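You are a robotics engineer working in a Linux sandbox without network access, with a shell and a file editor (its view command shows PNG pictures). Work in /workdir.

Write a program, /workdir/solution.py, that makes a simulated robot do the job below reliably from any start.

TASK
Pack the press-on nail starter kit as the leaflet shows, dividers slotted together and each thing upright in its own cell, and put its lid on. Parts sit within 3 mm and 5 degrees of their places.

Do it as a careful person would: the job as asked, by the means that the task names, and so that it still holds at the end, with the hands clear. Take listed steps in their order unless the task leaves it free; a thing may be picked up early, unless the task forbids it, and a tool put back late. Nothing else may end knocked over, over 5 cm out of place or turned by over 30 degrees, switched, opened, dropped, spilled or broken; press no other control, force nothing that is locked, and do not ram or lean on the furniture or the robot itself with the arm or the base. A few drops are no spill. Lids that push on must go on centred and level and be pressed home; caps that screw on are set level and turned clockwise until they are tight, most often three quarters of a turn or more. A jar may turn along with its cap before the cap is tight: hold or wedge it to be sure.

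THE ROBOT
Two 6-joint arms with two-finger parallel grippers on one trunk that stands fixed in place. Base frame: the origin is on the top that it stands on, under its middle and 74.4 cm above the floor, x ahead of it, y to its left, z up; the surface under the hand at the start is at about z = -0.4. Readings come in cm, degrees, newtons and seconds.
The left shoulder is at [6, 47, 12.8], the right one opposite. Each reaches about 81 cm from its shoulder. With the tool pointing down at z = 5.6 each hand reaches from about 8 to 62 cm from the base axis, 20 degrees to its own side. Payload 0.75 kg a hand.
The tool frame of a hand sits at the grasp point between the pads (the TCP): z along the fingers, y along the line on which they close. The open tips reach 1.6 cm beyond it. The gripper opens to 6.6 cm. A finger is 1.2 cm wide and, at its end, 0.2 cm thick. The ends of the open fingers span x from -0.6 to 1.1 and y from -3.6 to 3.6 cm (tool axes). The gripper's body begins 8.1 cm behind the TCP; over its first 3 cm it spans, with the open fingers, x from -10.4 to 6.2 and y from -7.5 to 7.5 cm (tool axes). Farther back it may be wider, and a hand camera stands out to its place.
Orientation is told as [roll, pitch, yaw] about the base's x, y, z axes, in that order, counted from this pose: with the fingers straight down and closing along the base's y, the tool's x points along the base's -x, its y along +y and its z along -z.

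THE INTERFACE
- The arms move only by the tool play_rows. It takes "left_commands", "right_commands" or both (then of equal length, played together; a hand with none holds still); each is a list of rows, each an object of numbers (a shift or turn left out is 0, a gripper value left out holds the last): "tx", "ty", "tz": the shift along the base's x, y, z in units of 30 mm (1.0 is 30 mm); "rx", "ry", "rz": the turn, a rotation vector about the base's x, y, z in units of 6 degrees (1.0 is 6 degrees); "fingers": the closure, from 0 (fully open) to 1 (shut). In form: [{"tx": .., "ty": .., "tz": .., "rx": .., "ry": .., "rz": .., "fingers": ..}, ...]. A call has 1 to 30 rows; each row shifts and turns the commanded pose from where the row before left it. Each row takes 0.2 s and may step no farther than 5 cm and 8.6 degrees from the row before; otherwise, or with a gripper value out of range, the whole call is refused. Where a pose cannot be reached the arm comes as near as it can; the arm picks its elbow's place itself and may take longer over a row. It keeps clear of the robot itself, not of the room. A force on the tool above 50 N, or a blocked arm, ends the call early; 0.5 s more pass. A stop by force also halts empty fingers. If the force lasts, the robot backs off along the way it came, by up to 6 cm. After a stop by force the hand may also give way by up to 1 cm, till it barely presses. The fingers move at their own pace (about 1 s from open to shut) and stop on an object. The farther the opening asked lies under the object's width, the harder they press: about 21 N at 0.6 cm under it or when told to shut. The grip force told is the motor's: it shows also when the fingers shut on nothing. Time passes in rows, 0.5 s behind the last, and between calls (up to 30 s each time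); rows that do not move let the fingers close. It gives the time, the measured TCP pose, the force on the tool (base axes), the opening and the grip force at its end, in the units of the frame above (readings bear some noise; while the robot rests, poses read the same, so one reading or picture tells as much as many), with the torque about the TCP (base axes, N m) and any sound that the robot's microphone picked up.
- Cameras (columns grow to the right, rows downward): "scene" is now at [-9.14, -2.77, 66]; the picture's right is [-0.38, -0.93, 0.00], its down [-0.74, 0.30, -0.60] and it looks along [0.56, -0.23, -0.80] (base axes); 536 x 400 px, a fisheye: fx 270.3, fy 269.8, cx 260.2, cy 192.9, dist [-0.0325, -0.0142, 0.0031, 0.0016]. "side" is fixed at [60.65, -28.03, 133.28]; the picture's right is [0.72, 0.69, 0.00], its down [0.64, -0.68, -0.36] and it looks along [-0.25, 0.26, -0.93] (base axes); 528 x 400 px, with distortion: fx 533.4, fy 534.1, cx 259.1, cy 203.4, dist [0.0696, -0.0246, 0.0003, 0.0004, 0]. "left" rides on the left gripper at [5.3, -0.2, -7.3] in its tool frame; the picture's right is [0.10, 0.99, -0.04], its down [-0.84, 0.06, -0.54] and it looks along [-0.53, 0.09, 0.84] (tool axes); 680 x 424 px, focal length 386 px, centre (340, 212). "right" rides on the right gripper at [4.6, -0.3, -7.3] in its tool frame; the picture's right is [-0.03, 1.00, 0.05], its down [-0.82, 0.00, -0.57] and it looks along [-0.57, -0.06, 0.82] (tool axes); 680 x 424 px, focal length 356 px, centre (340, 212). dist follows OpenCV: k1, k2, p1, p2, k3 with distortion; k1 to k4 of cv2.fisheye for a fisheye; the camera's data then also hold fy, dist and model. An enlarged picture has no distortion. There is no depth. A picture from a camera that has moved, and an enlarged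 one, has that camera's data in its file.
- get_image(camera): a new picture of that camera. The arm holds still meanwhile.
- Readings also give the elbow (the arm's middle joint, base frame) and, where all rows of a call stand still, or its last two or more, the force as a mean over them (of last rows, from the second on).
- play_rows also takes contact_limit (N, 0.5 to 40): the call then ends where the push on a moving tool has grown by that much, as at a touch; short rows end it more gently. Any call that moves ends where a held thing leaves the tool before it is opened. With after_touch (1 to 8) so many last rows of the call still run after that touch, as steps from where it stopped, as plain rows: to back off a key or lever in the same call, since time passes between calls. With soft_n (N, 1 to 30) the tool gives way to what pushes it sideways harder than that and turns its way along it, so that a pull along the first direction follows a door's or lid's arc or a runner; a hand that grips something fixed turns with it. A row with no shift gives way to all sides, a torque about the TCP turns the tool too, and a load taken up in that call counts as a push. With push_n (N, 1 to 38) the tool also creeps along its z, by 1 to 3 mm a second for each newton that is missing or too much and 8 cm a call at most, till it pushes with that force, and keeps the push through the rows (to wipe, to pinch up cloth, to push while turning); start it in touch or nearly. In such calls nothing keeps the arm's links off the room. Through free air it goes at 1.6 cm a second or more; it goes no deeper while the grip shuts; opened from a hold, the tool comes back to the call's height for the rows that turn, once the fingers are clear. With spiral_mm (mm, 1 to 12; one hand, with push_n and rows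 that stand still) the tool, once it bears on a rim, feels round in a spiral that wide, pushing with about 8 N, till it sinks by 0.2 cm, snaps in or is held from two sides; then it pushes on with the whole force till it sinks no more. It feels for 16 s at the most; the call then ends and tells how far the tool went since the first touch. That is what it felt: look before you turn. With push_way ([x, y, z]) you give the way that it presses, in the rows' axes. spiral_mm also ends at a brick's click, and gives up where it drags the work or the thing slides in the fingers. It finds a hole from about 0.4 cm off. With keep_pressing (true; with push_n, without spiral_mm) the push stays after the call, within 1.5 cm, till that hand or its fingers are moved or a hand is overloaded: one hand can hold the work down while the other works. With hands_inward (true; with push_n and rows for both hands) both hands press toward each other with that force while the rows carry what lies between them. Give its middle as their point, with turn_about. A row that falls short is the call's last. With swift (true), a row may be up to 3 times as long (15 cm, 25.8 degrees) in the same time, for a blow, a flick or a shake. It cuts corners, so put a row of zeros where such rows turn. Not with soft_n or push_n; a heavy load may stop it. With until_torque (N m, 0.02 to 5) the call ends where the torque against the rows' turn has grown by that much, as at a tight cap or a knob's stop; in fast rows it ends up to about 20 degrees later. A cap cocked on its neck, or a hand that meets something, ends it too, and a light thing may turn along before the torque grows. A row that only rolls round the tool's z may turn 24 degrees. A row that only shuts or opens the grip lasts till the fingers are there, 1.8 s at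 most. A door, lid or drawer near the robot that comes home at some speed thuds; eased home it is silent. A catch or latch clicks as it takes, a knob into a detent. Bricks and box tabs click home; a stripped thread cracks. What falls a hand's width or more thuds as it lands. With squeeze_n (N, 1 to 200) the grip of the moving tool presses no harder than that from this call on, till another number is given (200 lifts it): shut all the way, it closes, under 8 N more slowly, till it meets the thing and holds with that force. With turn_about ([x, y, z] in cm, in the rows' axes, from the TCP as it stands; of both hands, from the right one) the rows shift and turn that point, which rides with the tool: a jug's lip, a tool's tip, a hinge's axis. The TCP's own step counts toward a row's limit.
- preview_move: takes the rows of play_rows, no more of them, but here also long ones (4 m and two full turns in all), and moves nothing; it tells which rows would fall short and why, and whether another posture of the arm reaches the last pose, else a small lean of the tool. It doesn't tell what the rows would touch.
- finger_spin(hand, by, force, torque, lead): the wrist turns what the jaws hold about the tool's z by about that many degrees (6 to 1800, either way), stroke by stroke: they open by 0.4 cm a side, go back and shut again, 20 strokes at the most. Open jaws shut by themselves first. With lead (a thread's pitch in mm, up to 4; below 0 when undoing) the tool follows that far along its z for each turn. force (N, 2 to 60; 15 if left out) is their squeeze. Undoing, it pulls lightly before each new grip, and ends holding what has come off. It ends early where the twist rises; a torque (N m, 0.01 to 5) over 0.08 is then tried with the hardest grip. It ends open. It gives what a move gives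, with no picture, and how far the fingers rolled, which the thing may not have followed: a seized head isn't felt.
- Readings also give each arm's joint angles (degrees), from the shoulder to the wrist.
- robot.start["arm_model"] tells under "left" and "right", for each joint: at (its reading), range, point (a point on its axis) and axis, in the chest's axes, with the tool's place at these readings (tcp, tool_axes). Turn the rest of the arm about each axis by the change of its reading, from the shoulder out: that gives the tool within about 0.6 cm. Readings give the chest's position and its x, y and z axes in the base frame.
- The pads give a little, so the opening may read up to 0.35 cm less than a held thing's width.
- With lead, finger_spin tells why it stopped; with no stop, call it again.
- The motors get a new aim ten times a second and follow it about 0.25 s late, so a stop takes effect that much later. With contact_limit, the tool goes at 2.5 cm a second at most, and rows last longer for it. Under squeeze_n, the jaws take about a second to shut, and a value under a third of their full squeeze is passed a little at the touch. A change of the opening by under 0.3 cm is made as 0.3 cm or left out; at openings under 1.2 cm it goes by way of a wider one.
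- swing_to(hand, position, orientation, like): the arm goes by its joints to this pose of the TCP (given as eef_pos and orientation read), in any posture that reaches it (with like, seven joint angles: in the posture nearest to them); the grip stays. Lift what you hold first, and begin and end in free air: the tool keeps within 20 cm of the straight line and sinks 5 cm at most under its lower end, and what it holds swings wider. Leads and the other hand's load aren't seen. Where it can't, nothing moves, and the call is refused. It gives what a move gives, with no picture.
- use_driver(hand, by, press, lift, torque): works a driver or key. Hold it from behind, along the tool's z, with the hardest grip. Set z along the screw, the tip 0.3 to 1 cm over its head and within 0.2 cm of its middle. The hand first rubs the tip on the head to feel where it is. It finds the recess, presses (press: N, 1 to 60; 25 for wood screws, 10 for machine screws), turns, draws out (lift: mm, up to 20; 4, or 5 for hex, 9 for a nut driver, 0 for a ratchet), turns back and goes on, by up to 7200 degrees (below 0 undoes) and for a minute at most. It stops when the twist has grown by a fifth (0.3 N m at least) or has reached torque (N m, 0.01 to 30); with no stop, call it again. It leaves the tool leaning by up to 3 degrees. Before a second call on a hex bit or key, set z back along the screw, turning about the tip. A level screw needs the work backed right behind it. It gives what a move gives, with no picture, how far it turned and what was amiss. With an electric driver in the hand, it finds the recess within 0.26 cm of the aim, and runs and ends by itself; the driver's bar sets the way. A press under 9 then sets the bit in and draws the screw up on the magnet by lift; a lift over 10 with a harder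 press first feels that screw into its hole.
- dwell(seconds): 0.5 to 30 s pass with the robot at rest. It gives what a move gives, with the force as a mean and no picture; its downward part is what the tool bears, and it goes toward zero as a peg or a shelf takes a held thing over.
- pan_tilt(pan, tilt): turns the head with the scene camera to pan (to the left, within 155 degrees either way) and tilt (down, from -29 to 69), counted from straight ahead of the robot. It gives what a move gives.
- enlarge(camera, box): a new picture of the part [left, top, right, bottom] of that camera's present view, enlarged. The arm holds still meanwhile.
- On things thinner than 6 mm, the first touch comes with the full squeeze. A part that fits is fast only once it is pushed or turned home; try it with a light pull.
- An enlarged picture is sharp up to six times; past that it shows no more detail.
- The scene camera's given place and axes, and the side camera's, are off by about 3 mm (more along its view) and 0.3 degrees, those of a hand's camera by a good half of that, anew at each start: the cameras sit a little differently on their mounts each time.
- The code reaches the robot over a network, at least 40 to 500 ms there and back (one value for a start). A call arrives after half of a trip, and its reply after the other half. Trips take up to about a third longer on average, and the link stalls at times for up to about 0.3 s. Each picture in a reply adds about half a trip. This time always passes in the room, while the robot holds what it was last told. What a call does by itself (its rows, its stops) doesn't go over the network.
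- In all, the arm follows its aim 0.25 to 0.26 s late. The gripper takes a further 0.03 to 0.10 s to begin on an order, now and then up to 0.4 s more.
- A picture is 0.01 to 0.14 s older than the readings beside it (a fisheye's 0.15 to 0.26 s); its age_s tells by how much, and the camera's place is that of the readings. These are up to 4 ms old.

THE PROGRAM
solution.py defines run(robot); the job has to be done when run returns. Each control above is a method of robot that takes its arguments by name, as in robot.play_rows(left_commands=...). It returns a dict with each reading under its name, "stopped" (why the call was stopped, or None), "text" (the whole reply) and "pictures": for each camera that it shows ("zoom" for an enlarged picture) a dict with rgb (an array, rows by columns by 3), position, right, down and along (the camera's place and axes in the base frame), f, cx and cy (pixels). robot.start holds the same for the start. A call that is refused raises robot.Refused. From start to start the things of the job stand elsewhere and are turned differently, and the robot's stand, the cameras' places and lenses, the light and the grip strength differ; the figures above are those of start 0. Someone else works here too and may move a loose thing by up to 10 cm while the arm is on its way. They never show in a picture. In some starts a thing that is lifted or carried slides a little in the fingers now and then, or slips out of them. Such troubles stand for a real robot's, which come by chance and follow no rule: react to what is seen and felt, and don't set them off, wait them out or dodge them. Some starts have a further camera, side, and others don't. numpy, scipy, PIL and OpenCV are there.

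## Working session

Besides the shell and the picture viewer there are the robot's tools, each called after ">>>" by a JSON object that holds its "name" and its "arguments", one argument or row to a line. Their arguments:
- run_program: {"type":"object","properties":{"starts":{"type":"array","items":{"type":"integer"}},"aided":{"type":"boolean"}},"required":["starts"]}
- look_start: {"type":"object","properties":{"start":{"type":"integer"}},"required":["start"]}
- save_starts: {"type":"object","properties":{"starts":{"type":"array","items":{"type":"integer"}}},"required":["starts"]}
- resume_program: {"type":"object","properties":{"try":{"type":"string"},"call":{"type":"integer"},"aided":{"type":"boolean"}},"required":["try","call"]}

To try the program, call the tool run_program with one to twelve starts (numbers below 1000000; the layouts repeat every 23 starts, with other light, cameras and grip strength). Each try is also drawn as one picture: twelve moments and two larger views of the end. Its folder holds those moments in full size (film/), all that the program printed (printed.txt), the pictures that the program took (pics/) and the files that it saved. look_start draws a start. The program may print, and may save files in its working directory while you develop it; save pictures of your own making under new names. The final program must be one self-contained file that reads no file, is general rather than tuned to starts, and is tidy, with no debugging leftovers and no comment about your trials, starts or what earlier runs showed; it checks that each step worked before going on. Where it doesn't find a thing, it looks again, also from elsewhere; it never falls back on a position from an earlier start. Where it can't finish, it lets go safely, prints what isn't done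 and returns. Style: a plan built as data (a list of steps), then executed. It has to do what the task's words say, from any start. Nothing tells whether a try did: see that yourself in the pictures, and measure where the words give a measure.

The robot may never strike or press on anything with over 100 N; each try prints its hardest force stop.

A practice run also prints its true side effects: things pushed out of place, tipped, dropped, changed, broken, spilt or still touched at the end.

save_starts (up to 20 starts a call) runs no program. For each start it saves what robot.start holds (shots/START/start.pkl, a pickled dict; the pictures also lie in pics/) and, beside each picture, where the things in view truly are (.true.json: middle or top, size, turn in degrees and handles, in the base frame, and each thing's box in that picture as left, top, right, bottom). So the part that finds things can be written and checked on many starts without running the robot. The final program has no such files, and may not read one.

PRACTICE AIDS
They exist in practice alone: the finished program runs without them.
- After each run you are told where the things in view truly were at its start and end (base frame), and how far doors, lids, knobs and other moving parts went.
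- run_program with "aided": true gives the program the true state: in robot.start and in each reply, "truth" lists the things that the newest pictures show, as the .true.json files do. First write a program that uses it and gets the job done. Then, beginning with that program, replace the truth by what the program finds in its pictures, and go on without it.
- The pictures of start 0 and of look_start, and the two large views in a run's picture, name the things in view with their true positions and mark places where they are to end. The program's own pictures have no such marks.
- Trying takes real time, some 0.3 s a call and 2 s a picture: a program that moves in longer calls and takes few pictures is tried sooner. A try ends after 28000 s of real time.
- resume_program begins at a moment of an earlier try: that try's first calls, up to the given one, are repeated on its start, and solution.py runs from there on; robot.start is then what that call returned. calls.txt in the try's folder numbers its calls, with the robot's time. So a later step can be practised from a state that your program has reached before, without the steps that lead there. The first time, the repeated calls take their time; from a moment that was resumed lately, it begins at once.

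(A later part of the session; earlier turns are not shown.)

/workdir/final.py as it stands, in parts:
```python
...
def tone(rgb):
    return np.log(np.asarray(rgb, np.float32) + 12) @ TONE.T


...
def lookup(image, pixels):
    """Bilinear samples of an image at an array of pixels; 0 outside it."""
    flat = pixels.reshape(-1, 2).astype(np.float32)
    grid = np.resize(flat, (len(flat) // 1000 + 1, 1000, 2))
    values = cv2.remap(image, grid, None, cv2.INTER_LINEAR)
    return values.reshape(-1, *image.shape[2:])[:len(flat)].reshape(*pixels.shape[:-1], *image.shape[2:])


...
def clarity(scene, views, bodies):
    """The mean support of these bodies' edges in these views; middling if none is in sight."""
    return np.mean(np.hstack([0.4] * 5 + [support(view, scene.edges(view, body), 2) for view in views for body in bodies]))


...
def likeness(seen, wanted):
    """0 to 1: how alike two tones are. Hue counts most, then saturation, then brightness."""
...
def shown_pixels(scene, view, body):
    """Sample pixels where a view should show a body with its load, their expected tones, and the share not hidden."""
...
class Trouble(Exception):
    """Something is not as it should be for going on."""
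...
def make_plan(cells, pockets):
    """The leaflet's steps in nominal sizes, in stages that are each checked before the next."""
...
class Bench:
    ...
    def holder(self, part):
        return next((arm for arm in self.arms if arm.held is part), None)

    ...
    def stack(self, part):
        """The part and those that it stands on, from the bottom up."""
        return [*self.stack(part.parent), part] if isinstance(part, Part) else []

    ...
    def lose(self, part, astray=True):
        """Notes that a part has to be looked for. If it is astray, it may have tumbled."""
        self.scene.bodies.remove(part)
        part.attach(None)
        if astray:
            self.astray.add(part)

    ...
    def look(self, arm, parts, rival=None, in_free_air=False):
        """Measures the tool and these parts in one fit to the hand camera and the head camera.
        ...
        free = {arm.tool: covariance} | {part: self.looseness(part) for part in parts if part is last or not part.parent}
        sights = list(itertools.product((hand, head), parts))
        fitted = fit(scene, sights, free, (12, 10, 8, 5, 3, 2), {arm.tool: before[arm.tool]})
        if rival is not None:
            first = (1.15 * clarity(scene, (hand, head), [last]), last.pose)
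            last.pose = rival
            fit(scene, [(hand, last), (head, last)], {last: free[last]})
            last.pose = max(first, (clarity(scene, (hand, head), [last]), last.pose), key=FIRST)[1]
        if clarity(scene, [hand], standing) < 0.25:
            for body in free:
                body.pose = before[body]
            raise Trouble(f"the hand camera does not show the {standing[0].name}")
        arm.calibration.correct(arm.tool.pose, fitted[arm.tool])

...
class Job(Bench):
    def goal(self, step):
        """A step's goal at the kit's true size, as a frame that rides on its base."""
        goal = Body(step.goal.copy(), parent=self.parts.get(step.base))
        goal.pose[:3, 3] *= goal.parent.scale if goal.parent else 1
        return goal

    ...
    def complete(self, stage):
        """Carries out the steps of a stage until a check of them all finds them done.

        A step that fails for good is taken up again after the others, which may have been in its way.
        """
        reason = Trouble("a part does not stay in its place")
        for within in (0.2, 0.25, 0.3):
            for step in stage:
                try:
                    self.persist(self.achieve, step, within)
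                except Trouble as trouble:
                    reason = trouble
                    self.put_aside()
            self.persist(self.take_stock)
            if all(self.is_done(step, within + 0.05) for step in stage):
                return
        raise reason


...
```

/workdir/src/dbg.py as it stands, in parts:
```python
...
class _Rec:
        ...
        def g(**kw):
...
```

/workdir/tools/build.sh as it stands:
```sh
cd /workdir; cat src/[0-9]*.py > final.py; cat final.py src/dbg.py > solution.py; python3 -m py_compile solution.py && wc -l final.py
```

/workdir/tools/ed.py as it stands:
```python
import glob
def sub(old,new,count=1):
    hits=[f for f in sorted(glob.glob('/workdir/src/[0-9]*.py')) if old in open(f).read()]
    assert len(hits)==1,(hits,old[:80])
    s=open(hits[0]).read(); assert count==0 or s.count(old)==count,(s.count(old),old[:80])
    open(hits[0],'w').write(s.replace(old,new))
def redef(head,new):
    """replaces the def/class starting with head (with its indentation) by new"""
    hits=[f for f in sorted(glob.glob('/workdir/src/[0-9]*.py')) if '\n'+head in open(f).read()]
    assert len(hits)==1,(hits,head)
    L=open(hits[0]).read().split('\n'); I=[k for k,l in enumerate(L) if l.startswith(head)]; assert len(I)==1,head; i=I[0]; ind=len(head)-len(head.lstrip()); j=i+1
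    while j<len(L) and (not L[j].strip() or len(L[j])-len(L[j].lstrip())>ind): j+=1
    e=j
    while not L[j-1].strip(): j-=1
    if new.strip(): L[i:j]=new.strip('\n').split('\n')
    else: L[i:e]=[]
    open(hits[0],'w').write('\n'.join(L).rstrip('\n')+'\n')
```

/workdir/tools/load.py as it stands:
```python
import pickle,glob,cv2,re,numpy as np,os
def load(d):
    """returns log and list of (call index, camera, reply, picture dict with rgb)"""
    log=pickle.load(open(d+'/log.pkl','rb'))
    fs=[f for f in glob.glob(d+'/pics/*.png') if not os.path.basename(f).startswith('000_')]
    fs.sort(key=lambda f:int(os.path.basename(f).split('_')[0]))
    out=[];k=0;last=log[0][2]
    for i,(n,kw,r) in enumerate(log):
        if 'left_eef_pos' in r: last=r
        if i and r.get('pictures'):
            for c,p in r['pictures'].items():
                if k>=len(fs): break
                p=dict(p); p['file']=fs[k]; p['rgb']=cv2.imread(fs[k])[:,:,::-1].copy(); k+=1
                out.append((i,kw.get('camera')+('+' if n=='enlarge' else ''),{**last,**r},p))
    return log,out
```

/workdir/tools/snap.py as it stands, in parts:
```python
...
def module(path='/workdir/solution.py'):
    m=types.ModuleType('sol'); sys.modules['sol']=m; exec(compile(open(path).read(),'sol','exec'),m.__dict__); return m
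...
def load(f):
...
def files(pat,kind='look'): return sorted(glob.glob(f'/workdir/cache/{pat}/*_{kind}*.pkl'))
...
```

```bash
cd /workdir && cat tools/snap.py tools/reg.py tools/ev.py tools/dry.py; ls cache; du -sh cache runs; df -h . | tail -1
```

```text
"""snap.py runs/X ... : stores the job's state and views before each look / stock-taking in cache/X/. load(file, module) gives them back under new code."""
import sys,pickle,os,types,copy,glob,numpy as np; sys.path.insert(0,'/workdir/tools')
from replay import Fake,Stop,draw,save
def module(path='/workdir/solution.py'):
    m=types.ModuleType('sol'); sys.modules['sol']=m; exec(compile(open(path).read(),'sol','exec'),m.__dict__); return m
class P(pickle.Pickler):
    def persistent_id(s,o):
        n=type(o).__name__
        if n in ('_Rec','Fake','Imprint'): return ('none',)
        if n=='Kind': return ('kind',[k for k,v in sys.modules['sol'].KINDS.items() if v is o][0])
        if n=='Shape': return ('none',)
        if isinstance(o,np.ndarray) and o.dtype==np.float32 and o.size>1e5: return ('arr',o.astype('f2').tobytes(),o.shape)
class U(pickle.Unpickler):
    def persistent_load(s,i):
        return None if i[0]=='none' else sys.modules['sol'].KINDS[i[1]] if i[0]=='kind' else np.frombuffer(i[1],'f2').reshape(i[2]).astype('f4')
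_S={}
def load(f):
    d=U(open(f,'rb')).load(); m=sys.modules['sol']
    for p in d['job'].parts.values():
        k=(p.name,p.scale)
        if k not in _S: _S[k]={a:b for a,b in vars(m.Part(*k)).items() if a not in('pose','parent')}
        vars(p).update(_S[k])
    for k,v in m.Scene().tones.items(): d['job'].scene.tones.setdefault(k,v)
    if 'hand' in d: d['job'].head_view=lambda *a:d['head']; d['job'].hand_view=lambda *a:d['hand']
    m._G['steps']=d['steps']; m._G['rec']=types.SimpleNamespace(log=[('',{},{})]*(d['i']-1)+[('',{},{'truth':d['truth']})]*2); m._G['trace']=[]
    return d
def files(pat,kind='look'): return sorted(glob.glob(f'/workdir/cache/{pat}/*_{kind}*.pkl'))
if __name__=='__main__':
  for d in sys.argv[1:]:
    out='/workdir/cache/'+os.path.basename(d); os.makedirs(out,exist_ok=True)
    m=module(d+'/solution.py'); rec=m._G['rec']=m._Rec(Fake(d,None)); look=m.Bench.look; over=m.Bench.overview
    def dump(tag,**k):
        i=len(rec.log)-1; P(open(f'{out}/{i:04d}_{tag}.pkl','wb')).dump(dict(i=i,steps=m._G['steps'],truth=[t for n,_,r in rec.log[-(7 if tag=='stock' else 2):] for t in r.get('truth',[])],**k))
    def nl(job,arm,parts,*a,**k):
        head,hand=job.head_view(parts),job.hand_view(arm); ref=job.head.reference; job.head.reference=None
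        dump('look_'+('held' if arm.held else 'free')+str(len(parts))+'_'+parts[-1].name.replace(' ',''),job=job,arm=arm,parts=parts,a=a,k=k,head=head,hand=hand); job.head.reference=ref
        job.head_view=lambda *a:head; job.hand_view=lambda *a:hand
        try: return look(job,arm,parts,*a,**k)
        finally: del job.head_view,job.hand_view
    def no(job):
        v=over(job)
        if job.scene.bodies: dump('stock',job=job,view=v)
        return v
    m.Bench.look=nl; m.Bench.overview=no
    try: m._run(rec)
    except (Stop,Exception) as e: print(d,repr(e))
"""re-runs stored looks; per group: support, bias and rms against the truth (mm)"""
import sys,re,collections; sys.path.insert(0,'/workdir/tools')
from snap import *
m=module(sys.argv[1]); A=collections.defaultdict(list)
m._i=lambda P:'[%.2f %.2f %.2f|%.1f %.1f %.1f]'%(*m.untwist(P)[:3]*10,*m.untwist(P)[3:]/m.DEG)
for pat in sys.argv[2:] or ('015_start2','015_start3','015_start7:790','016_start1:687','016_start5:600'):
  pat,_,end=pat.partition(':')
  for f in files(pat):
    if end and int(os.path.basename(f)[:4])>int(end): break
    if pat=='016_start1' and 70<int(os.path.basename(f)[:4])<125: continue
    d=load(f)
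    try: d['job'].look(d['arm'],d['parts'],*d['a'],**(d['k'] or ({'in_free_air':True} if '015' in pat and 'held' in f and (len(d['parts'])==1 or d['parts'][-1].world()[2,3]>6.3) else {})))
    except m.Trouble: pass
    t=' ; '.join(m._G['trace']); q=re.search(r'(\S+)/(\S+) rel\[(\S+) (\S+) (\S+)\|.*T\[(\S+) (\S+) (\S+)\|',t)
    if 'TROUBLE' in t or re.search(r'SLIDE \S+ \[',t): print(pat,t[:70])
    if q:
        n=d['parts'][-1].name; v=np.array([float(x) if x!='-' else np.nan for x in q.groups()]); A[(n[:3] if d['parts'][-1].kind.turns or n[:3] in'glu bas' else 'bot','held' if 'held' in f else 'free')].append(np.r_[v[:2],v[5:]-v[2:5]])
np.set_printoptions(precision=1,suppress=True)
for k in sorted(A):
    v=np.array(A[k]); print(*k,len(v),np.nanmean(v[:,:2],0).round().astype(int),v[:,2:].mean(0),np.sqrt((v[:,2:]**2).mean(0)),np.abs(v[:,2:]).max().round(1))
"""events only: drops, hunts, troubles and the picks that follow"""
import sys,re
for d in sys.argv[1:]:
    d,_,rng=d.partition(':'); lo,hi=map(int,(rng or '0-9999').split('-'))
    out=[]; cur=None; seen=0
    for l in open(d+'/trace.txt'):
        n,_,t=l.rstrip().partition(' '); t=t.strip(); w=t.split()
        if not lo<=int(n)<=hi: continue
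        if w[0]=='STEP':
            if t!=cur: out.append([f'{n} {t[5:8]}{t[-1] if t[-1].isdigit() else ""}']); cur=t
        elif not out: out.append([n])
        if w[0]=='pick': out[-1].append(f'{w[1][0].upper()}{w[4]}'+(f'c{float(w[2]):.0f}' if float(w[2])>7 else ''))
        elif w[0]=='HUNT':
            v=[float(x) for x in re.findall(r'-?\d+\.?\d*',t[9:])]
            out[-1].append(f'<{n} H {w[1]} p{v[1]:.0f} t{v[5]:.0f}'+(f'/{v[9]:.0f} e{10*sum((a-b)**2 for a,b in zip(v[2:5],v[6:9]))**.5:.0f}' if len(v)>6 else '')+'>')
        elif w[0]=='DROP': out[-1].append(f'<{n} DROP>')
        elif w[0]=='STOPPED': out[-1].append(f'<{n} SLIP>' if 'left the tool' in t else f'<{n} {t[:90]}>')
        elif w[0] in('TROUBLE','CRASH') and 'dropped' not in t and 'arm stopped' not in t: out[-1].append(f"<{n} {t[8 if w[0]=='TROUBLE' else 0:200].replace('the ','')}>")
    print('==',d)
    for o in out:
        if len(o)>2: print(' ',' '.join(o)[:330])
# dry run: perfect arms, real survey pictures, no looks
import sys; sys.path.insert(0,'/workdir/tools')
from load import load
import os,time; os.chdir('/tmp')
exec(compile(open('/workdir/solution.py').read(),'/workdir/solution.py','exec'))
class Fake:
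    class Refused(Exception): pass
    def __init__(s,d):
        log,P=load(d); s.start=dict(log[0][2]); s.start['pictures']={h:{**p,'rgb':cv2.imread(f'{d}/pics/000_{h}.png')[:,:,::-1].copy()} for h,p in s.start['pictures'].items()}
        s.Z=[p for i,c,r,p in P if c=='scene+'][:7]; s.k=0; s.S=P[0][3]; s.r=dict(s.start); s.M={}
        for h in('left','right'): s.M[h]=Arm(s,h)
        s.rows=0
    def pan_tilt(s,**k): return s.r
    dwell=pan_tilt
    def get_image(s,camera): return {'pictures':{camera:s.S if camera=='scene' else s.start['pictures'][camera]}}
    def enlarge(s,**k): s.k+=1; return {'pictures':{'zoom':s.Z[(s.k-1)%7]}}
    def play_rows(s,**k):
        h='left' if 'left_commands' in k else 'right'; a=s.M[h]; m=a.motors; r=s.r=dict(s.r); s.rows+=len(k[h+'_commands'])+3
        for row in k[h+'_commands']:
            d=np.array([row.get(x,0) for x in('tx','ty','tz','rx','ry','rz')]); assert norm(d[:3])<5/3 and norm(d[3:])<8.6/6
            m.command[:3,3]+=3*d[:3]; m.command[:3,:3]=twist(d*6*DEG)[:3,:3]@m.command[:3,:3]
            c=a.linkage.solve(m.command); c-=m.state[6:12]*a.linkage.levers(c); a.q=np.clip(a.q,c-m.state[12:],c+m.state[12:])
            if 'fingers' in row: r[h+'_gripper_width']=max(6.6*(1-row['fingers']),_G.get('w',0))
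        P=a.linkage.pose(a.q); r[h+'_eef_pos']=P[:3,3]; r[h+'_orientation']=Rotation.from_matrix((P@DOWN)[:3,:3]).as_euler('xyz',degrees=True); return r
Job.look=lambda *a,**k:True
Job.take_stock=lambda *a,**k:True

def _p(o,job,part,route): _G['w']=route.grasp.width; return o(job,part,route)
_wrap(Job,'pick',_p)
for d in sys.argv[1:]:
    _G['trace']=[]; f=Fake('/workdir/'+d); run(f); print(d,'sim s',f.rows*.2)
    print(''.join(('\n' if 'STEP' in l else ' ')+l.split(' ',2)[2] for l in _G['trace'] if 'pick' in l or 'STEP' in l or 'CRASH' in l or 'TROUBLE' in l))
015_start2
015_start3
015_start7
016_start1
016_start5
017_start11
017_start12
017_start13
017_start14
017_start15
017_start16
017_start17
017_start18
017_start20
017_start21
5.6G	cache
4.5G	runs
/dev/vda        252G   13G   70G  15% /
```

```bash
cd /workdir && cat > tools/ph.py <<'EOF'
"""post-release looks: clarity of the real part and of a phantom (the next part, not yet there)"""
import sys,re,collections; sys.path.insert(0,'/workdir/tools')
from snap import *
m=module(); steps=[s for st in m.make_plan(m.CELL_THINGS,m.CASES) for s in st]; names=[s.part for s in steps]
for pat in sys.argv[1:]:
  out=[]
  for f in files(pat):
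    if 'free' not in f: continue
    d=load(f)
    if not d['a'] or d['a'][0] is None or len(d['parts'])<2: continue
    job=d['job']; p=d['parts'][-1]; V=(d['hand'],d['head'])
    def sc(p):
        c=[]
        for v in V:
            px,tn,_=m.shown_pixels(job.scene,v,p); c.append(m.likeness(m.tone(m.lookup(v.rgb,px)),tn).mean() if len(px)>5 else -.01)
        return '%d(%d)'%(100*m.clarity(job.scene,V,[p]),100*c[1])
    try: job.look(d['arm'],d['parts'],*d['a'])
    except m.Trouble as e: out.append(p.name[:3]+'!'); continue
    s=p.name[:3]+sc(p); k=names.index(p.name)+1
    if k<len(steps) and job.parts[names[k]].parent is None:
        q=job.parts[names[k]]; g=job.goal(steps[k]); q.parent,q.pose=g.parent,g.pose
        try: job.look(d['arm'],job.stack(q),q.pose); s+=' >'+sc(q)
        except m.Trouble: s+=' >T'
    out.append(s)
  print(pat,' | '.join(out))
EOF
(python3 tools/ph.py 015_start2 015_start3 016_start1 > /tmp/a.txt 2>&1 & python3 tools/ph.py 016_start5 015_start7 017_start14 > /tmp/b.txt 2>&1; wait; cat /tmp/a.txt /tmp/b.txt)
```

```text
Traceback (most recent call last):
  File "/workdir/tools/ph.py", line 17, in <module>
    try: job.look(d['arm'],d['parts'],*d['a'])
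         ~~~~~~~~^^^^^^^^^^^^^^^^^^^^^^^^^^^^^
  File "sol", line 2011, in <lambda>
  File "sol", line 2101, in _col
  File "sol", line 2011, in <lambda>
  File "sol", line 2027, in _look
  File "sol", line 1679, in look
AttributeError: 'Job' object has no attribute 'astray'
Traceback (most recent call last):
  File "/workdir/tools/ph.py", line 17, in <module>
    try: job.look(d['arm'],d['parts'],*d['a'])
         ~~~~~~~~^^^^^^^^^^^^^^^^^^^^^^^^^^^^^
  File "sol", line 2011, in <lambda>
  File "sol", line 2101, in _col
  File "sol", line 2011, in <lambda>
  File "sol", line 2027, in _look
  File "sol", line 1679, in look
AttributeError: 'Job' object has no attribute 'astray'
```

```bash
cd /workdir && (python3 tools/reg.py solution.py > /tmp/a.txt 2>&1 & python3 tools/dry.py runs/016_start5 > /tmp/b.txt 2>&1; wait; cat /tmp/a.txt; tail -22 /tmp/b.txt | cut -c1-200); cat tools/t8.py
```

```text
Traceback (most recent call last):
  File "/workdir/tools/reg.py", line 12, in <module>
    try: d['job'].look(d['arm'],d['parts'],*d['a'],**(d['k'] or ({'in_free_air':True} if '015' in pat and 'held' in f and (len(d['parts'])==1 or d['parts'][-1].world()[2,3]>6.3) else {})))
         ~~~~~~~~~~~~~^^^^^^^^^^^^^^^^^^^^^^^^^^^^^^^^^^^^^^^^^^^^^^^^^^^^^^^^^^^^^^^^^^^^^^^^^^^^^^^^^^^^^^^^^^^^^^^^^^^^^^^^^^^^^^^^^^^^^^^^^^^^^^^^^^^^^^^^^^^^^^^^^^^^^^^^^^^^^^^^^^^^^^
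  File "sol", line 2011, in <lambda>
  File "sol", line 2101, in _col
  File "sol", line 2011, in <lambda>
  File "sol", line 2027, in _look
  File "sol", line 1679, in look
AttributeError: 'Job' object has no attribute 'astray'
wall 16 cpu 25
runs/016_start5 sim s 497.20000000000005
 a part does not stay in its place
long divider left 1.04 tilt 12 (14 21 yaw 92 bend 131) (29 1 yaw 84 bend 72) a part does not stay in its place
short divider 1 left 0.24 tilt 0 (23 26 yaw 95 bend 122) (27 -2 yaw -6 bend 52)
short divider 2 left 3.90 tilt 12 (24 14 yaw 95 bend 91) (27 -7 yaw -6 bend 41)
short divider 3 left 0.03 tilt 0 (21 15 yaw -44 bend 106) (31 2 yaw -6 bend 59) a part does not stay in its place
glue left 0.47 tilt 0 (37 14 yaw -1 bend 77) (32 4 yaw -6 bend 62)
oil left 0.37 tilt 12 (29 26 yaw -0 bend 118) (31 -1 yaw -6 bend 58)
buffer block left 1.70 tilt 24 (36 21 yaw -14 bend 111) (31 -5 yaw -6 bend 50)
lotion left 1.89 tilt 24 (44 22 yaw 0 bend 96) (30 -9 yaw -51 bend 51)
base coat left 0.60 tilt 12 (30 13 yaw 1 bend 83) (27 4 yaw -51 bend 56)
top coat left 0.00 tilt 0 (29 32 yaw -0 bend 120) (27 -0 yaw -6 bend 58)
remover left 0.71 tilt 12 (36 26 yaw -1 bend 109) (26 -5 yaw -21 bend 54)
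glitter left 2.76 tilt 24 (28 18 yaw -0 bend 87) (26 -8 yaw 69 bend 54) a part does not stay in its place
upper tier right 0.00 tilt 0 (39 -27 yaw 6 bend 98) (29 -3 yaw -6 bend 60) a part does not stay in its place
red case right 2.46 tilt 0 (16 -9 yaw -78 bend 96) (29 2 yaw 84 bend 41)
blue case right 1.96 tilt 0 (15 2 yaw 94 bend 67) (28 -7 yaw -96 bend 75) a part does not stay in its place
lid right 0.31 tilt 0 (25 -28 yaw -75 bend 122) (29 -2 yaw 84 bend 57)
from dev import *
def survey(s):
    z=zooms(s); Head.__init__=lambda *a:None; Head.enlarged=lambda h,t:z.pop(0)
    B=Bench.__new__(Bench); B.arms=[]; B.robot=None; B.scene=Scene(); B.parts={n:Part(n,1.0 if n=='leaflet' else .96) for n in KINDS}; B.survey(); return B
if __name__=='__main__':
  for s in map(int,sys.argv[1:]) if sys.argv[1:] else RUNS:
    t=time.time(); B=survey(s); S=B.scene; T,sc=true_poses(s); v=B.head.reference
    E={n:min((p.pose[:2,3]-T[n][:2,3] for p in S.bodies if p.kind is KINDS[n]),key=norm) for n in T}; m=np.median(list(E.values()),0)
    print(s,'%.3f %.3f'%(sc,S.bodies[1].scale),'t %.0f'%(time.time()-t),[p.name for p in S.bodies[2:] if p.pose[2,3]<S.table+.2],{n:E[n]-m for n in E if norm(E[n]-m)>.35},np.array([int(100*presence(S,v,p)) for p in S.bodies]),[p.name for p in B.missing()])
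```

```bash
cd /workdir && sed -i "s/^    if 'hand' in d: d\['job'\].head_view/    vars(d['job']).setdefault('astray',set())\n&/" tools/snap.py && (python3 tools/ph.py 015_start2 015_start3 016_start1 016_start5 015_start7 > /tmp/a.txt 2>&1 & python3 tools/reg.py solution.py > /tmp/b.txt 2>&1; wait; cut -c1-600 /tmp/a.txt /tmp/b.txt)
```

```text
015_start2 lon72(64) >6(-1) | sho66(49) >17(8) | sho65(-1) >13(8) | sho71(61) >5(14) | glu40(60) >2(1) | oil40(38) >7(6) | buf56(65) >7(0) | buf59(65) >7(0) | lot40(59) >18(0) | bas56(21) >12(0) | top60(62) >6(0) | top58(57) >8(0) | rem58(68) >11(5) | gli53(55) >T | upp84(58) >10(9) | red58(33) >8(12) | blu62(40) >T | lid75(82)
015_start3 lon67(62) >12(4) | sho71(48) >9(2) | sho79(48) >12(0) | sho79(54) >7(15) | glu36(51) >4(2) | glu33(50) >5(2) | glu36(51) >8(2) | oil51(53) >4(3) | buf30(69) >12(0) | lot43(37) >16(4) | bas61(29) >9(0) | top64(63) >4(0) | rem65(64) >15(0) | rem59(54) >7(0) | gli60(54) >T | upp80(48) >6(7) | red62(35) >6(8) | blu62(31) >T | lid79(77)
016_start1 lon76(57) >18(13) | lon! | lon76(48) >11(12) | sho71(40) >11(2) | sho77(43) >9(0) | sho79(43) >14(10) | sho68(39) >4(13) | glu36(56) >8(0) | oil55(-1) >5(2) | buf54(71) >8(0) | lot50(52) >14(0) | bas64(29) >8(0) | top67(68) >12(0) | rem63(68) >15(1) | gli61(63) >T | upp82(56) >8(10) | red67(38) >5(10)
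016_start5 lon77(68) >9(5) | sho77(37) >10(6) | sho78(37) >9(1) | sho69(64) >4(25) | glu33(58) >4(2) | oil39(50) >6(6) | buf43(70) >8(0) | lot49(48) >16(1) | bas51(38) >6(0) | top63(61) >7(0) | rem65(54) >15(0) | gli54(48) >T | bas50(40) | bas49(40) | upp81(62) >6(11)
015_start7 lon73(64) >9(5) | sho65(57) >9(1) | sho82(64) >12(0) | sho66(62) >5(7) | glu47(56) >2(0) | oil43(37) >9(1) | buf50(83) >14(0) | lot48(46) >10(0) | lot45(45) >11(0) | lot46(43) >10(0) | bas45(18) >8(0) | top67(62) >3(0) | rem58(50) >9(4) | gli56(59) >T | lot43(44) | lot47(46) | upp84(37) >8(8) | red68(30) >6(9) | blu63(33) >T | lid!
016_start1 676   SLIDE 309>461/823 [0.07 -0.02 -4.80|-0.0 0.0 0.0] ; 676  look  b
bas free 9 [56 48] [ 0.5 -0.6  0.2] [0.7 0.7 0.5] 1.4
bas held 24 [52 36] [ 0.3 -0.5 -0.2] [1.2 1.2 1.1] 2.6
bot free 37 [52 59] [ 0.1 -0.1  0.5] [0.4 0.4 0.7] 1.3
bot held 114 [38 35] [0.2 0.2 0.1] [0.7 0.7 1.1] 3.9
buf free 7 [53 49] [ 0.4 -0.1  0.3] [0.5 0.5 0.5] 1.0
buf held 22 [56 41] [ 0.2 -0.2  0.3] [0.6 0.5 0.6] 1.4
glu free 9 [42 35] [-0.1 -0.0  0.1] [0.4 0.6 0.5] 1.1
glu held 26 [43 38] [-0.1  0.2 -0.3] [0.4 0.6 0.8] 1.9
lid free 2 [80 75] [ 0.2 -0.6  1.3] [0.8 0.6 1.4] 1.9
lid held 4 [70 78] [-0.6 -0.6  1.6] [0.7 0.8 1.9] 3.0
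lon free 5 [69 77] [ 0.1  0.1 -0.0] [0.5 0.6 0.7] 1.0
lon held 18 [48 72] [-0.0  0.2 -0.4] [0.6 0.4 0.9] 2.7
red free 4 [62 67] [-0.1  0.6  0.5] [0.7 0.8 0.8] 1.3
red held 12 [53 54] [ 0.3  0.7 -0.8] [0.8 1.2 1.1] 2.7
sho free 17 [71 82] [ 0.1  0.0 -0.0] [0.7 0.7 0.7] 2.0
sho held 64 [60 73] [ 0.4 -0.1 -0.0] [1.0 0.5 1.0] 3.8
upp free 5 [82 83] [-0.3  0.3  0.5] [0.6 0.5 0.5] 1.1
upp held 10 [75 82] [ 0.0 -0.1 -0.2] [0.5 0.4 0.8] 2.1
```

```bash
cd /workdir/tools && cat > e10.py <<'EOF'
from ed import *
sub('''        if clarity(scene, [hand], standing) < 0.25:
            for body in free:
                body.pose = before[body]
            raise Trouble(f"the hand camera does not show the {standing[0].name}")
''','''        packed = last.parent in standing
        if clarity(scene, [hand], standing) < 0.25 or packed and clarity(scene, (hand, head), [last]) < 0.21:
            for body in free:
                body.pose = before[body]
            if standing == self.stack(last) and not self.holder(last):
                self.lose(last, astray=packed)
            raise Trouble(f"the hand camera does not show the {standing[-1].name}")
''')
sub('''reason = Trouble("a part does not stay in its place")''','''reason = "a part does not stay in its place"''')
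sub('''        raise reason
''','''        raise Trouble(reason)
''')
EOF
python3 e10.py && cd .. && sh tools/build.sh && python3 tools/dry.py runs/016_start5 | head -4 | cut -c1-150; python3 tools/t8.py 0 4 8 16 19 22 | cut -c1-250
```

```text
1983 final.py
wall 14 cpu 22
runs/016_start5 sim s 497.20000000000005

long divider left 1.04 tilt 12 (14 21 yaw 92 bend 131) (29 1 yaw 84 bend 72)Traceback (most recent call last):
  File "/workdir/tools/t8.py", line 7, in <module>
    t=time.time(); B=survey(s); S=B.scene; T,sc=true_poses(s); v=B.head.reference
                     ~~~~~~^^^
  File "/workdir/tools/t8.py", line 3, in survey
    z=zooms(s); Head.__init__=lambda *a:None; Head.enlarged=lambda h,t:z.pop(0)
  File "/workdir/tools/dev.py", line 26, in zooms
    log,P=load(f'/workdir/runs/007_start{s}'); return [p for i,c,r,p in P if c=='scene+']
          ~~~~^^^^^^^^^^^^^^^^^^^^^^^^^^^^^^^
  File "/workdir/tools/load.py", line 4, in load
    log=pickle.load(open(d+'/log.pkl','rb'))
                    ~~~~^^^^^^^^^^^^^^^^^^^
FileNotFoundError: [Errno 2] No such file or directory: '/workdir/runs/007_start0/log.pkl'
```

>>> {"name": "run_program", "arguments": {
  "starts": [57,58,59,60,61,62,63,64,65,66,67,68],
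  "aided": true
}}

```text
start 57: the simulator could not run this start; take another

start 58: the simulator could not run this start; take another

start 59: the simulator could not run this start; take another

start 60: the simulator could not run this start; take another

start 61: the simulator could not run this start; take another

start 62: the simulator could not run this start; take another

start 63: the simulator could not run this start; take another

start 64: the simulator could not run this start; take another

start 65: the simulator could not run this start; take another

start 66: the simulator could not run this start; take another

start 67: the simulator could not run this start; take another

start 68: the simulator could not run this start; take another
```

```bash
cd /workdir; ls runs | tail -5; uptime; free -m | head -2; ps aux --sort=-%mem | head -4 | cut -c1-150
```

```text
017_start16
017_start17
017_start18
017_start20
017_start21
 22:22:34 up  8:07,  0 users,  load average: 0.99, 1.59, 1.62
               total        used        free      shared  buff/cache   available
Mem:            3984         369        2045          13        1825        3615
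USER       PID %CPU %MEM    VSZ   RSS TTY      STAT START   TIME COMMAND
root         1  0.5  0.3  67204 14404 ?        S<Ll 14:14   2:42 /process_api --firecracker-init --addr 0.0.0.0:2024 --max-ws-buffer-size 32768 --bloc
agent      449  0.0  0.1   6268  5336 ?        Ss   14:14   0:00 bash /dev/fd/3
```

>>> {"name": "run_program", "arguments": {
  "starts": [19,22,34,35,36,37],
  "aided": true
}}

```text
start 19: the program ran to its end; ended at 965 s after 612 calls; force stops 0; side effects: none; picture: runs/019_start19/film.png
truly, at the start (base frame, cm): starter kit box middle [33.5, -2.7, 3.0], turned -108.0 degrees; long divider middle [25.8, 22.5, 1.9], turned 81.0 degrees; short divider middle [30.4, 17.3, 1.9], turned 78.0 degrees; upper tier middle [22.3, -27.4, 1.9], turned -96.0 degrees; short divider middle [35.8, 28.0, 1.9], turned -99.0 degrees; short divider middle [35.1, 18.0, 1.9], turned 90.0 degrees; bow lid middle [36.8, -28.0, 2.3], turned -99.0 degrees; mini glue bottle middle [45.7, 11.9, 3.0], turned -99.0 degrees; mini oil bottle middle [42.8, 24.3, 3.0], turned -105.0 degrees; mini buffer block middle [40.6, 20.7, 3.0], turned -32.0 degrees; mini lotion bottle middle [48.2, 19.3, 3.0], turned 121.0 degrees; base coat bottle middle [39.3, 13.0, 3.0], turned 16.0 degrees; top coat bottle middle [42.3, 30.9, 3.0], turned -99.0 degrees; mini remover bottle middle [47.6, 23.8, 3.0], turned -99.0 degrees; glitter vial middle [58.3, 19.4, 2.4], turned -96.0 degrees; nail case middle [21.1, 3.7, 1.4], turned 89.0 degrees
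truly, at the end (base frame, cm): starter kit box middle [33.9, -2.8, 3.0], turned -109.0 degrees; long divider middle [33.9, -2.9, 1.7], turned 71.0 degrees; upper tier middle [33.8, -2.7, 7.1], turned -109.0 degrees; short divider middle [32.5, -6.9, 1.7], turned 161.0 degrees; bow lid middle [33.9, -2.8, 8.7], turned 70.0 degrees; mini glue bottle middle [38.2, 2.6, 2.8], turned -118.0 degrees; mini oil bottle middle [36.7, -1.5, 2.8], turned -156.0 degrees; mini buffer block middle [35.2, -5.6, 2.8], turned -109.0 degrees; mini lotion bottle middle [33.8, -9.8, 2.8], turned 56.0 degrees; base coat bottle middle [34.1, 4.0, 2.8], turned -3.0 degrees; top coat bottle middle [32.7, -0.1, 2.8], turned -118.0 degrees; mini remover bottle middle [31.3, -4.1, 2.8], turned -134.0 degrees; glitter vial middle [29.7, -8.2, 2.8], turned -131.0 degrees; nail case middle [35.4, 1.3, 7.3], turned -109.0 degrees; nail case middle [32.6, -6.8, 7.3], turned -109.0 degrees; kit tops tray middle [29.8, -28.2, 0.4], turned -96.0 degrees
wall 1344 cpu 66

start 22: the program ran to its end; ended at 34 s after 31 calls; force stops 0; side effects: none; picture: runs/019_start22/film.png
truly, at the start (base frame, cm): starter kit box middle [30.6, 1.2, 2.3], turned -109.0 degrees; long divider middle [24.5, 24.2, 1.3], turned 77.0 degrees; short divider middle [29.4, 17.0, 1.3], turned -78.0 degrees; upper tier middle [33.5, -27.1, 1.3], turned 83.0 degrees; short divider middle [34.6, 29.2, 1.3], turned -103.0 degrees; short divider middle [32.2, 18.2, 1.3], turned 97.0 degrees; bow lid middle [17.8, -25.7, 1.7], turned 82.0 degrees; mini glue bottle middle [43.5, 12.7, 2.4], turned -103.0 degrees; mini oil bottle middle [39.1, 25.1, 2.4], turned -91.0 degrees; mini buffer block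 middle [36.1, 14.8, 2.4], turned -39.0 degrees; mini lotion bottle middle [47.4, 30.2, 2.4], turned -103.0 degrees; base coat bottle middle [38.4, 18.5, 2.4], turned -25.0 degrees; top coat bottle middle [41.2, 31.6, 2.4], turned -103.0 degrees; mini remover bottle middle [46.6, 19.6, 2.4], turned -174.0 degrees; glitter vial middle [55.6, 19.1, 1.8], turned 100.0 degrees; nail case middle [17.2, -3.2, 0.7], turned 78.0 degrees
truly, at the end (base frame, cm): starter kit box middle [30.6, 1.2, 2.3], turned -109.0 degrees; long divider middle [24.5, 24.2, 1.3], turned 77.0 degrees; short divider middle [29.4, 17.0, 1.3], turned -78.0 degrees; upper tier middle [33.5, -27.1, 1.3], turned 83.0 degrees; short divider middle [34.6, 29.2, 1.3], turned -103.0 degrees; short divider middle [32.2, 18.2, 1.3], turned 97.0 degrees; bow lid middle [17.8, -25.7, 1.7], turned 82.0 degrees; mini glue bottle middle [43.5, 12.7, 2.4], turned -103.0 degrees; mini oil bottle middle [39.1, 25.1, 2.4], turned -91.0 degrees; mini buffer block middle [36.1, 14.8, 2.4], turned -39.0 degrees; mini lotion bottle middle [47.4, 30.2, 2.4], turned -103.0 degrees; base coat bottle middle [38.4, 18.5, 2.4], turned -25.0 degrees; top coat bottle middle [41.2, 31.6, 2.4], turned -103.0 degrees; mini remover bottle middle [46.6, 19.6, 2.4], turned -174.0 degrees; glitter vial middle [55.6, 19.1, 1.8], turned 100.0 degrees; nail case middle [17.2, -3.2, 0.7], turned 78.0 degrees
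Stopped because the box or the leaflet is not in sight. Not packed: long divider, short divider 1, short divider 2, short divider 3, glue, oil, buffer block, lotion, base coat, top coat, remover, glitter, upper tier, red case, blue case, lid.
wall 39 cpu 4

start 34: the program ran to its end; ended at 877 s after 614 calls; force stops 0; side effects: none; picture: runs/019_start34/film.png
truly, at the start (base frame, cm): starter kit box middle [31.9, -3.1, 2.7], turned -79.0 degrees; long divider middle [15.3, 15.1, 1.6], turned 104.0 degrees; short divider middle [21.0, 13.1, 1.6], turned 104.0 degrees; upper tier middle [44.9, -27.5, 1.7], turned 102.0 degrees; short divider middle [22.1, 23.9, 1.6], turned -76.0 degrees; short divider middle [23.1, 14.7, 1.6], turned 117.0 degrees; bow lid middle [33.9, -29.4, 2.0], turned 102.0 degrees; mini glue bottle middle [37.2, 13.2, 2.7], turned -76.0 degrees; mini oil bottle middle [35.0, 17.9, 2.7], turned -18.0 degrees; mini buffer block middle [29.3, 22.6, 2.7], turned -173.0 degrees; mini lotion bottle middle [33.0, 30.4, 2.7], turned -76.0 degrees; base coat bottle middle [47.8, 26.3, 2.2], turned 140.0 degrees; top coat bottle middle [26.9, 29.0, 2.7], turned -76.0 degrees; mini remover bottle middle [34.9, 24.5, 2.7], turned -38.0 degrees; glitter vial middle [30.9, 13.8, 2.7], turned 131.0 degrees; nail case middle [22.2, -13.7, 1.1], turned 114.0 degrees
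truly, at the end (base frame, cm): starter kit box middle [33.0, -2.7, 2.7], turned -79.0 degrees; long divider middle [33.0, -2.7, 1.5], turned 101.0 degrees; short divider middle [33.0, -2.7, 1.5], turned -170.0 degrees; upper tier middle [33.0, -2.7, 6.7], turned 101.0 degrees; short divider middle [33.8, -6.9, 1.5], turned -169.0 degrees; short divider middle [32.3, 1.4, 1.5], turned -169.0 degrees; bow lid middle [32.9, -2.7, 8.3], turned 101.0 degrees; mini glue bottle middle [34.1, 3.9, 2.5], turned -65.0 degrees; mini oil bottle middle [34.7, -0.3, 2.5], turned -23.0 degrees; mini buffer block middle [35.4, -4.5, 2.5], turned -169.0 degrees; mini lotion bottle middle [36.3, -8.6, 2.5], turned -157.0 degrees; base coat bottle middle [29.8, 3.2, 2.5], turned 74.0 degrees; top coat bottle middle [30.6, -1.0, 2.5], turned -66.0 degrees; mini remover bottle middle [31.4, -5.2, 2.5], turned 32.0 degrees; glitter vial middle [32.1, -9.3, 2.5], turned -159.0 degrees; nail case middle [32.3, 1.6, 6.9], turned -79.0 degrees
wall 1245 cpu 65

start 35: the program ran to its end; ended at 861 s after 771 calls; force stops 0; side effects: none; picture: runs/019_start35/film.png
truly, at the start (base frame, cm): starter kit box middle [34.3, 2.7, 2.6], turned -62.0 degrees; long divider middle [19.0, 24.7, 1.6], turned 101.0 degrees; short divider middle [24.4, 22.6, 1.6], turned -103.0 degrees; upper tier middle [46.4, -23.7, 1.5], turned 104.0 degrees; short divider middle [26.5, 33.3, 1.6], turned -79.0 degrees; short divider middle [27.6, 22.6, 1.6], turned 56.0 degrees; bow lid middle [35.1, -25.6, 1.9], turned 104.0 degrees; mini glue bottle middle [41.3, 21.6, 2.7], turned -79.0 degrees; mini oil bottle middle [52.1, 35.1, 2.1], turned -88.0 degrees; mini buffer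 block middle [37.3, 25.9, 2.7], turned -91.0 degrees; mini lotion bottle middle [37.9, 39.5, 2.7], turned -79.0 degrees; base coat bottle middle [34.2, 21.2, 2.7], turned -56.0 degrees; top coat bottle middle [31.6, 38.3, 2.7], turned -79.0 degrees; mini remover bottle middle [39.1, 33.5, 2.7], turned -79.0 degrees; glitter vial middle [32.6, 28.0, 2.7], turned 112.0 degrees; nail case middle [22.6, -2.4, 1.0], turned -88.0 degrees
truly, at the end (base frame, cm): starter kit box middle [37.5, 3.0, 2.6], turned -64.0 degrees; long divider middle [37.5, 3.0, 1.4], turned -63.0 degrees; short divider middle [35.5, 6.9, 1.4], turned -153.0 degrees; upper tier middle [37.5, 3.1, 6.7], turned 116.0 degrees; short divider middle [37.5, 3.0, 1.4], turned -154.0 degrees; short divider middle [39.4, -0.9, 1.4], turned 26.0 degrees; bow lid middle [37.5, 3.0, 8.4], turned 117.0 degrees; mini glue bottle middle [36.5, 9.8, 2.5], turned -54.0 degrees; mini oil bottle middle [38.4, 6.0, 2.5], turned -137.0 degrees; mini buffer block middle [40.2, 1.9, 2.5], turned -63.0 degrees; mini lotion bottle middle [42.2, -2.0, 2.5], turned -115.0 degrees; base coat bottle middle [32.5, 7.8, 2.5], turned -76.0 degrees; top coat bottle middle [34.5, 3.9, 2.5], turned -68.0 degrees; mini remover bottle middle [36.4, 0.1, 2.5], turned -23.0 degrees; glitter vial middle [38.3, -3.8, 2.5], turned -178.0 degrees; nail case middle [35.7, 6.9, 6.9], turned -64.0 degrees
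wall 1485 cpu 91

start 36: the program ran to its end; ended at 878 s after 659 calls; force stops 0; side effects: none; picture: runs/019_start36/film.png
truly, at the start (base frame, cm): starter kit box middle [38.7, 1.1, 2.8], turned -93.0 degrees; long divider middle [28.7, 25.3, 1.7], turned 81.0 degrees; short divider middle [32.6, 20.2, 1.7], turned 81.0 degrees; upper tier middle [25.7, -25.5, 1.7], turned -89.0 degrees; short divider middle [39.1, 31.2, 1.7], turned -99.0 degrees; short divider middle [37.2, 19.4, 1.7], turned 81.0 degrees; bow lid middle [40.5, -25.3, 2.1], turned -94.0 degrees; mini glue bottle middle [49.6, 14.3, 2.9], turned -99.0 degrees; mini oil bottle middle [42.2, 26.8, 2.9], turned -107.0 degrees; mini buffer block middle [42.0, 15.7, 2.9], turned -70.0 degrees; mini lotion bottle middle [52.6, 33.2, 2.9], turned -99.0 degrees; base coat bottle middle [45.1, 21.7, 2.9], turned 122.0 degrees; top coat bottle middle [45.9, 34.2, 2.9], turned -99.0 degrees; mini remover bottle middle [63.6, 24.0, 2.3], turned -71.0 degrees; glitter vial middle [49.3, 18.9, 2.9], turned -77.0 degrees; nail case middle [25.1, 6.5, 1.1], turned -101.0 degrees
truly, at the end (base frame, cm): starter kit box middle [38.7, 0.7, 2.8], turned -95.0 degrees; long divider middle [38.7, 0.7, 1.5], turned 85.0 degrees; short divider middle [38.7, 0.7, 1.5], turned -4.0 degrees; upper tier middle [38.6, 0.8, 7.1], turned -95.0 degrees; short divider middle [38.3, -3.8, 1.5], turned 175.0 degrees; short divider middle [39.1, 5.3, 1.5], turned -5.0 degrees; bow lid middle [38.7, 0.8, 8.8], turned 86.0 degrees; mini glue bottle middle [41.6, 7.4, 2.7], turned -103.0 degrees; mini oil bottle middle [41.2, 2.9, 2.7], turned -140.0 degrees; mini buffer block middle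 [40.8, -1.7, 2.7], turned -95.0 degrees; mini lotion bottle middle [40.4, -6.3, 2.7], turned -148.0 degrees; base coat bottle middle [37.0, 7.8, 2.7], turned 117.0 degrees; top coat bottle middle [36.7, 3.1, 2.7], turned -97.0 degrees; mini remover bottle middle [36.3, -1.4, 2.7], turned -76.0 degrees; glitter vial middle [35.9, -5.9, 2.7], turned -66.0 degrees; nail case middle [38.9, 5.3, 7.3], turned -94.0 degrees
wall 1230 cpu 67

start 37: the program ran to its end; ended at 726 s after 593 calls; force stops 0; side effects: none; picture: runs/019_start37/film.png
truly, at the start (base frame, cm): starter kit box middle [31.1, -1.2, 2.3], turned -108.0 degrees; long divider middle [19.7, 23.1, 1.3], turned 89.0 degrees; short divider middle [23.2, 19.4, 1.3], turned 87.0 degrees; upper tier middle [37.1, -24.1, 1.3], turned 84.0 degrees; short divider middle [29.0, 30.2, 1.3], turned -91.0 degrees; short divider middle [28.3, 19.2, 1.3], turned -129.0 degrees; bow lid middle [24.1, -25.0, 1.7], turned 89.0 degrees; mini glue bottle middle [41.3, 15.3, 2.4], turned -91.0 degrees; mini oil bottle middle [35.0, 27.8, 2.4], turned -91.0 degrees; mini buffer block middle [35.6, 17.1, 2.4], turned 89.0 degrees; mini lotion bottle middle [56.4, 25.1, 1.8], turned -97.0 degrees; base coat bottle middle [42.2, 22.2, 2.4], turned 117.0 degrees; top coat bottle middle [35.2, 34.0, 2.4], turned -91.0 degrees; mini remover bottle middle [40.3, 26.5, 2.4], turned 78.0 degrees; glitter vial middle [35.6, 22.1, 2.4], turned 105.0 degrees; nail case middle [17.2, -4.8, 0.6], turned -88.0 degrees
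truly, at the end (base frame, cm): starter kit box middle [32.0, -2.5, 2.3], turned -109.0 degrees; long divider middle [32.1, -2.5, 1.1], turned 71.0 degrees; short divider middle [33.4, 1.7, 1.1], turned -19.0 degrees; upper tier middle [32.1, -2.5, 6.5], turned 71.0 degrees; short divider middle [32.0, -2.5, 1.1], turned 162.0 degrees; short divider middle [30.6, -6.7, 1.1], turned 161.0 degrees; bow lid middle [32.1, -2.5, 8.2], turned -108.0 degrees; mini glue bottle middle [36.1, 3.2, 2.2], turned -115.0 degrees; mini oil bottle middle [34.8, -1.1, 2.2], turned -121.0 degrees; mini buffer block middle [33.2, -5.3, 2.2], turned 71.0 degrees; mini lotion bottle middle [32.0, -9.6, 2.2], turned -132.0 degrees; top coat bottle middle [30.7, 0.4, 2.2], turned -110.0 degrees; mini remover bottle middle [29.3, -3.9, 2.2], turned 46.0 degrees; glitter vial middle [27.8, -8.2, 2.2], turned 155.0 degrees; nail case middle [33.5, 1.7, 6.7], turned -110.0 degrees; nail case middle [30.7, -6.6, 6.7], turned -109.0 degrees
wall 1067 cpu 62
```

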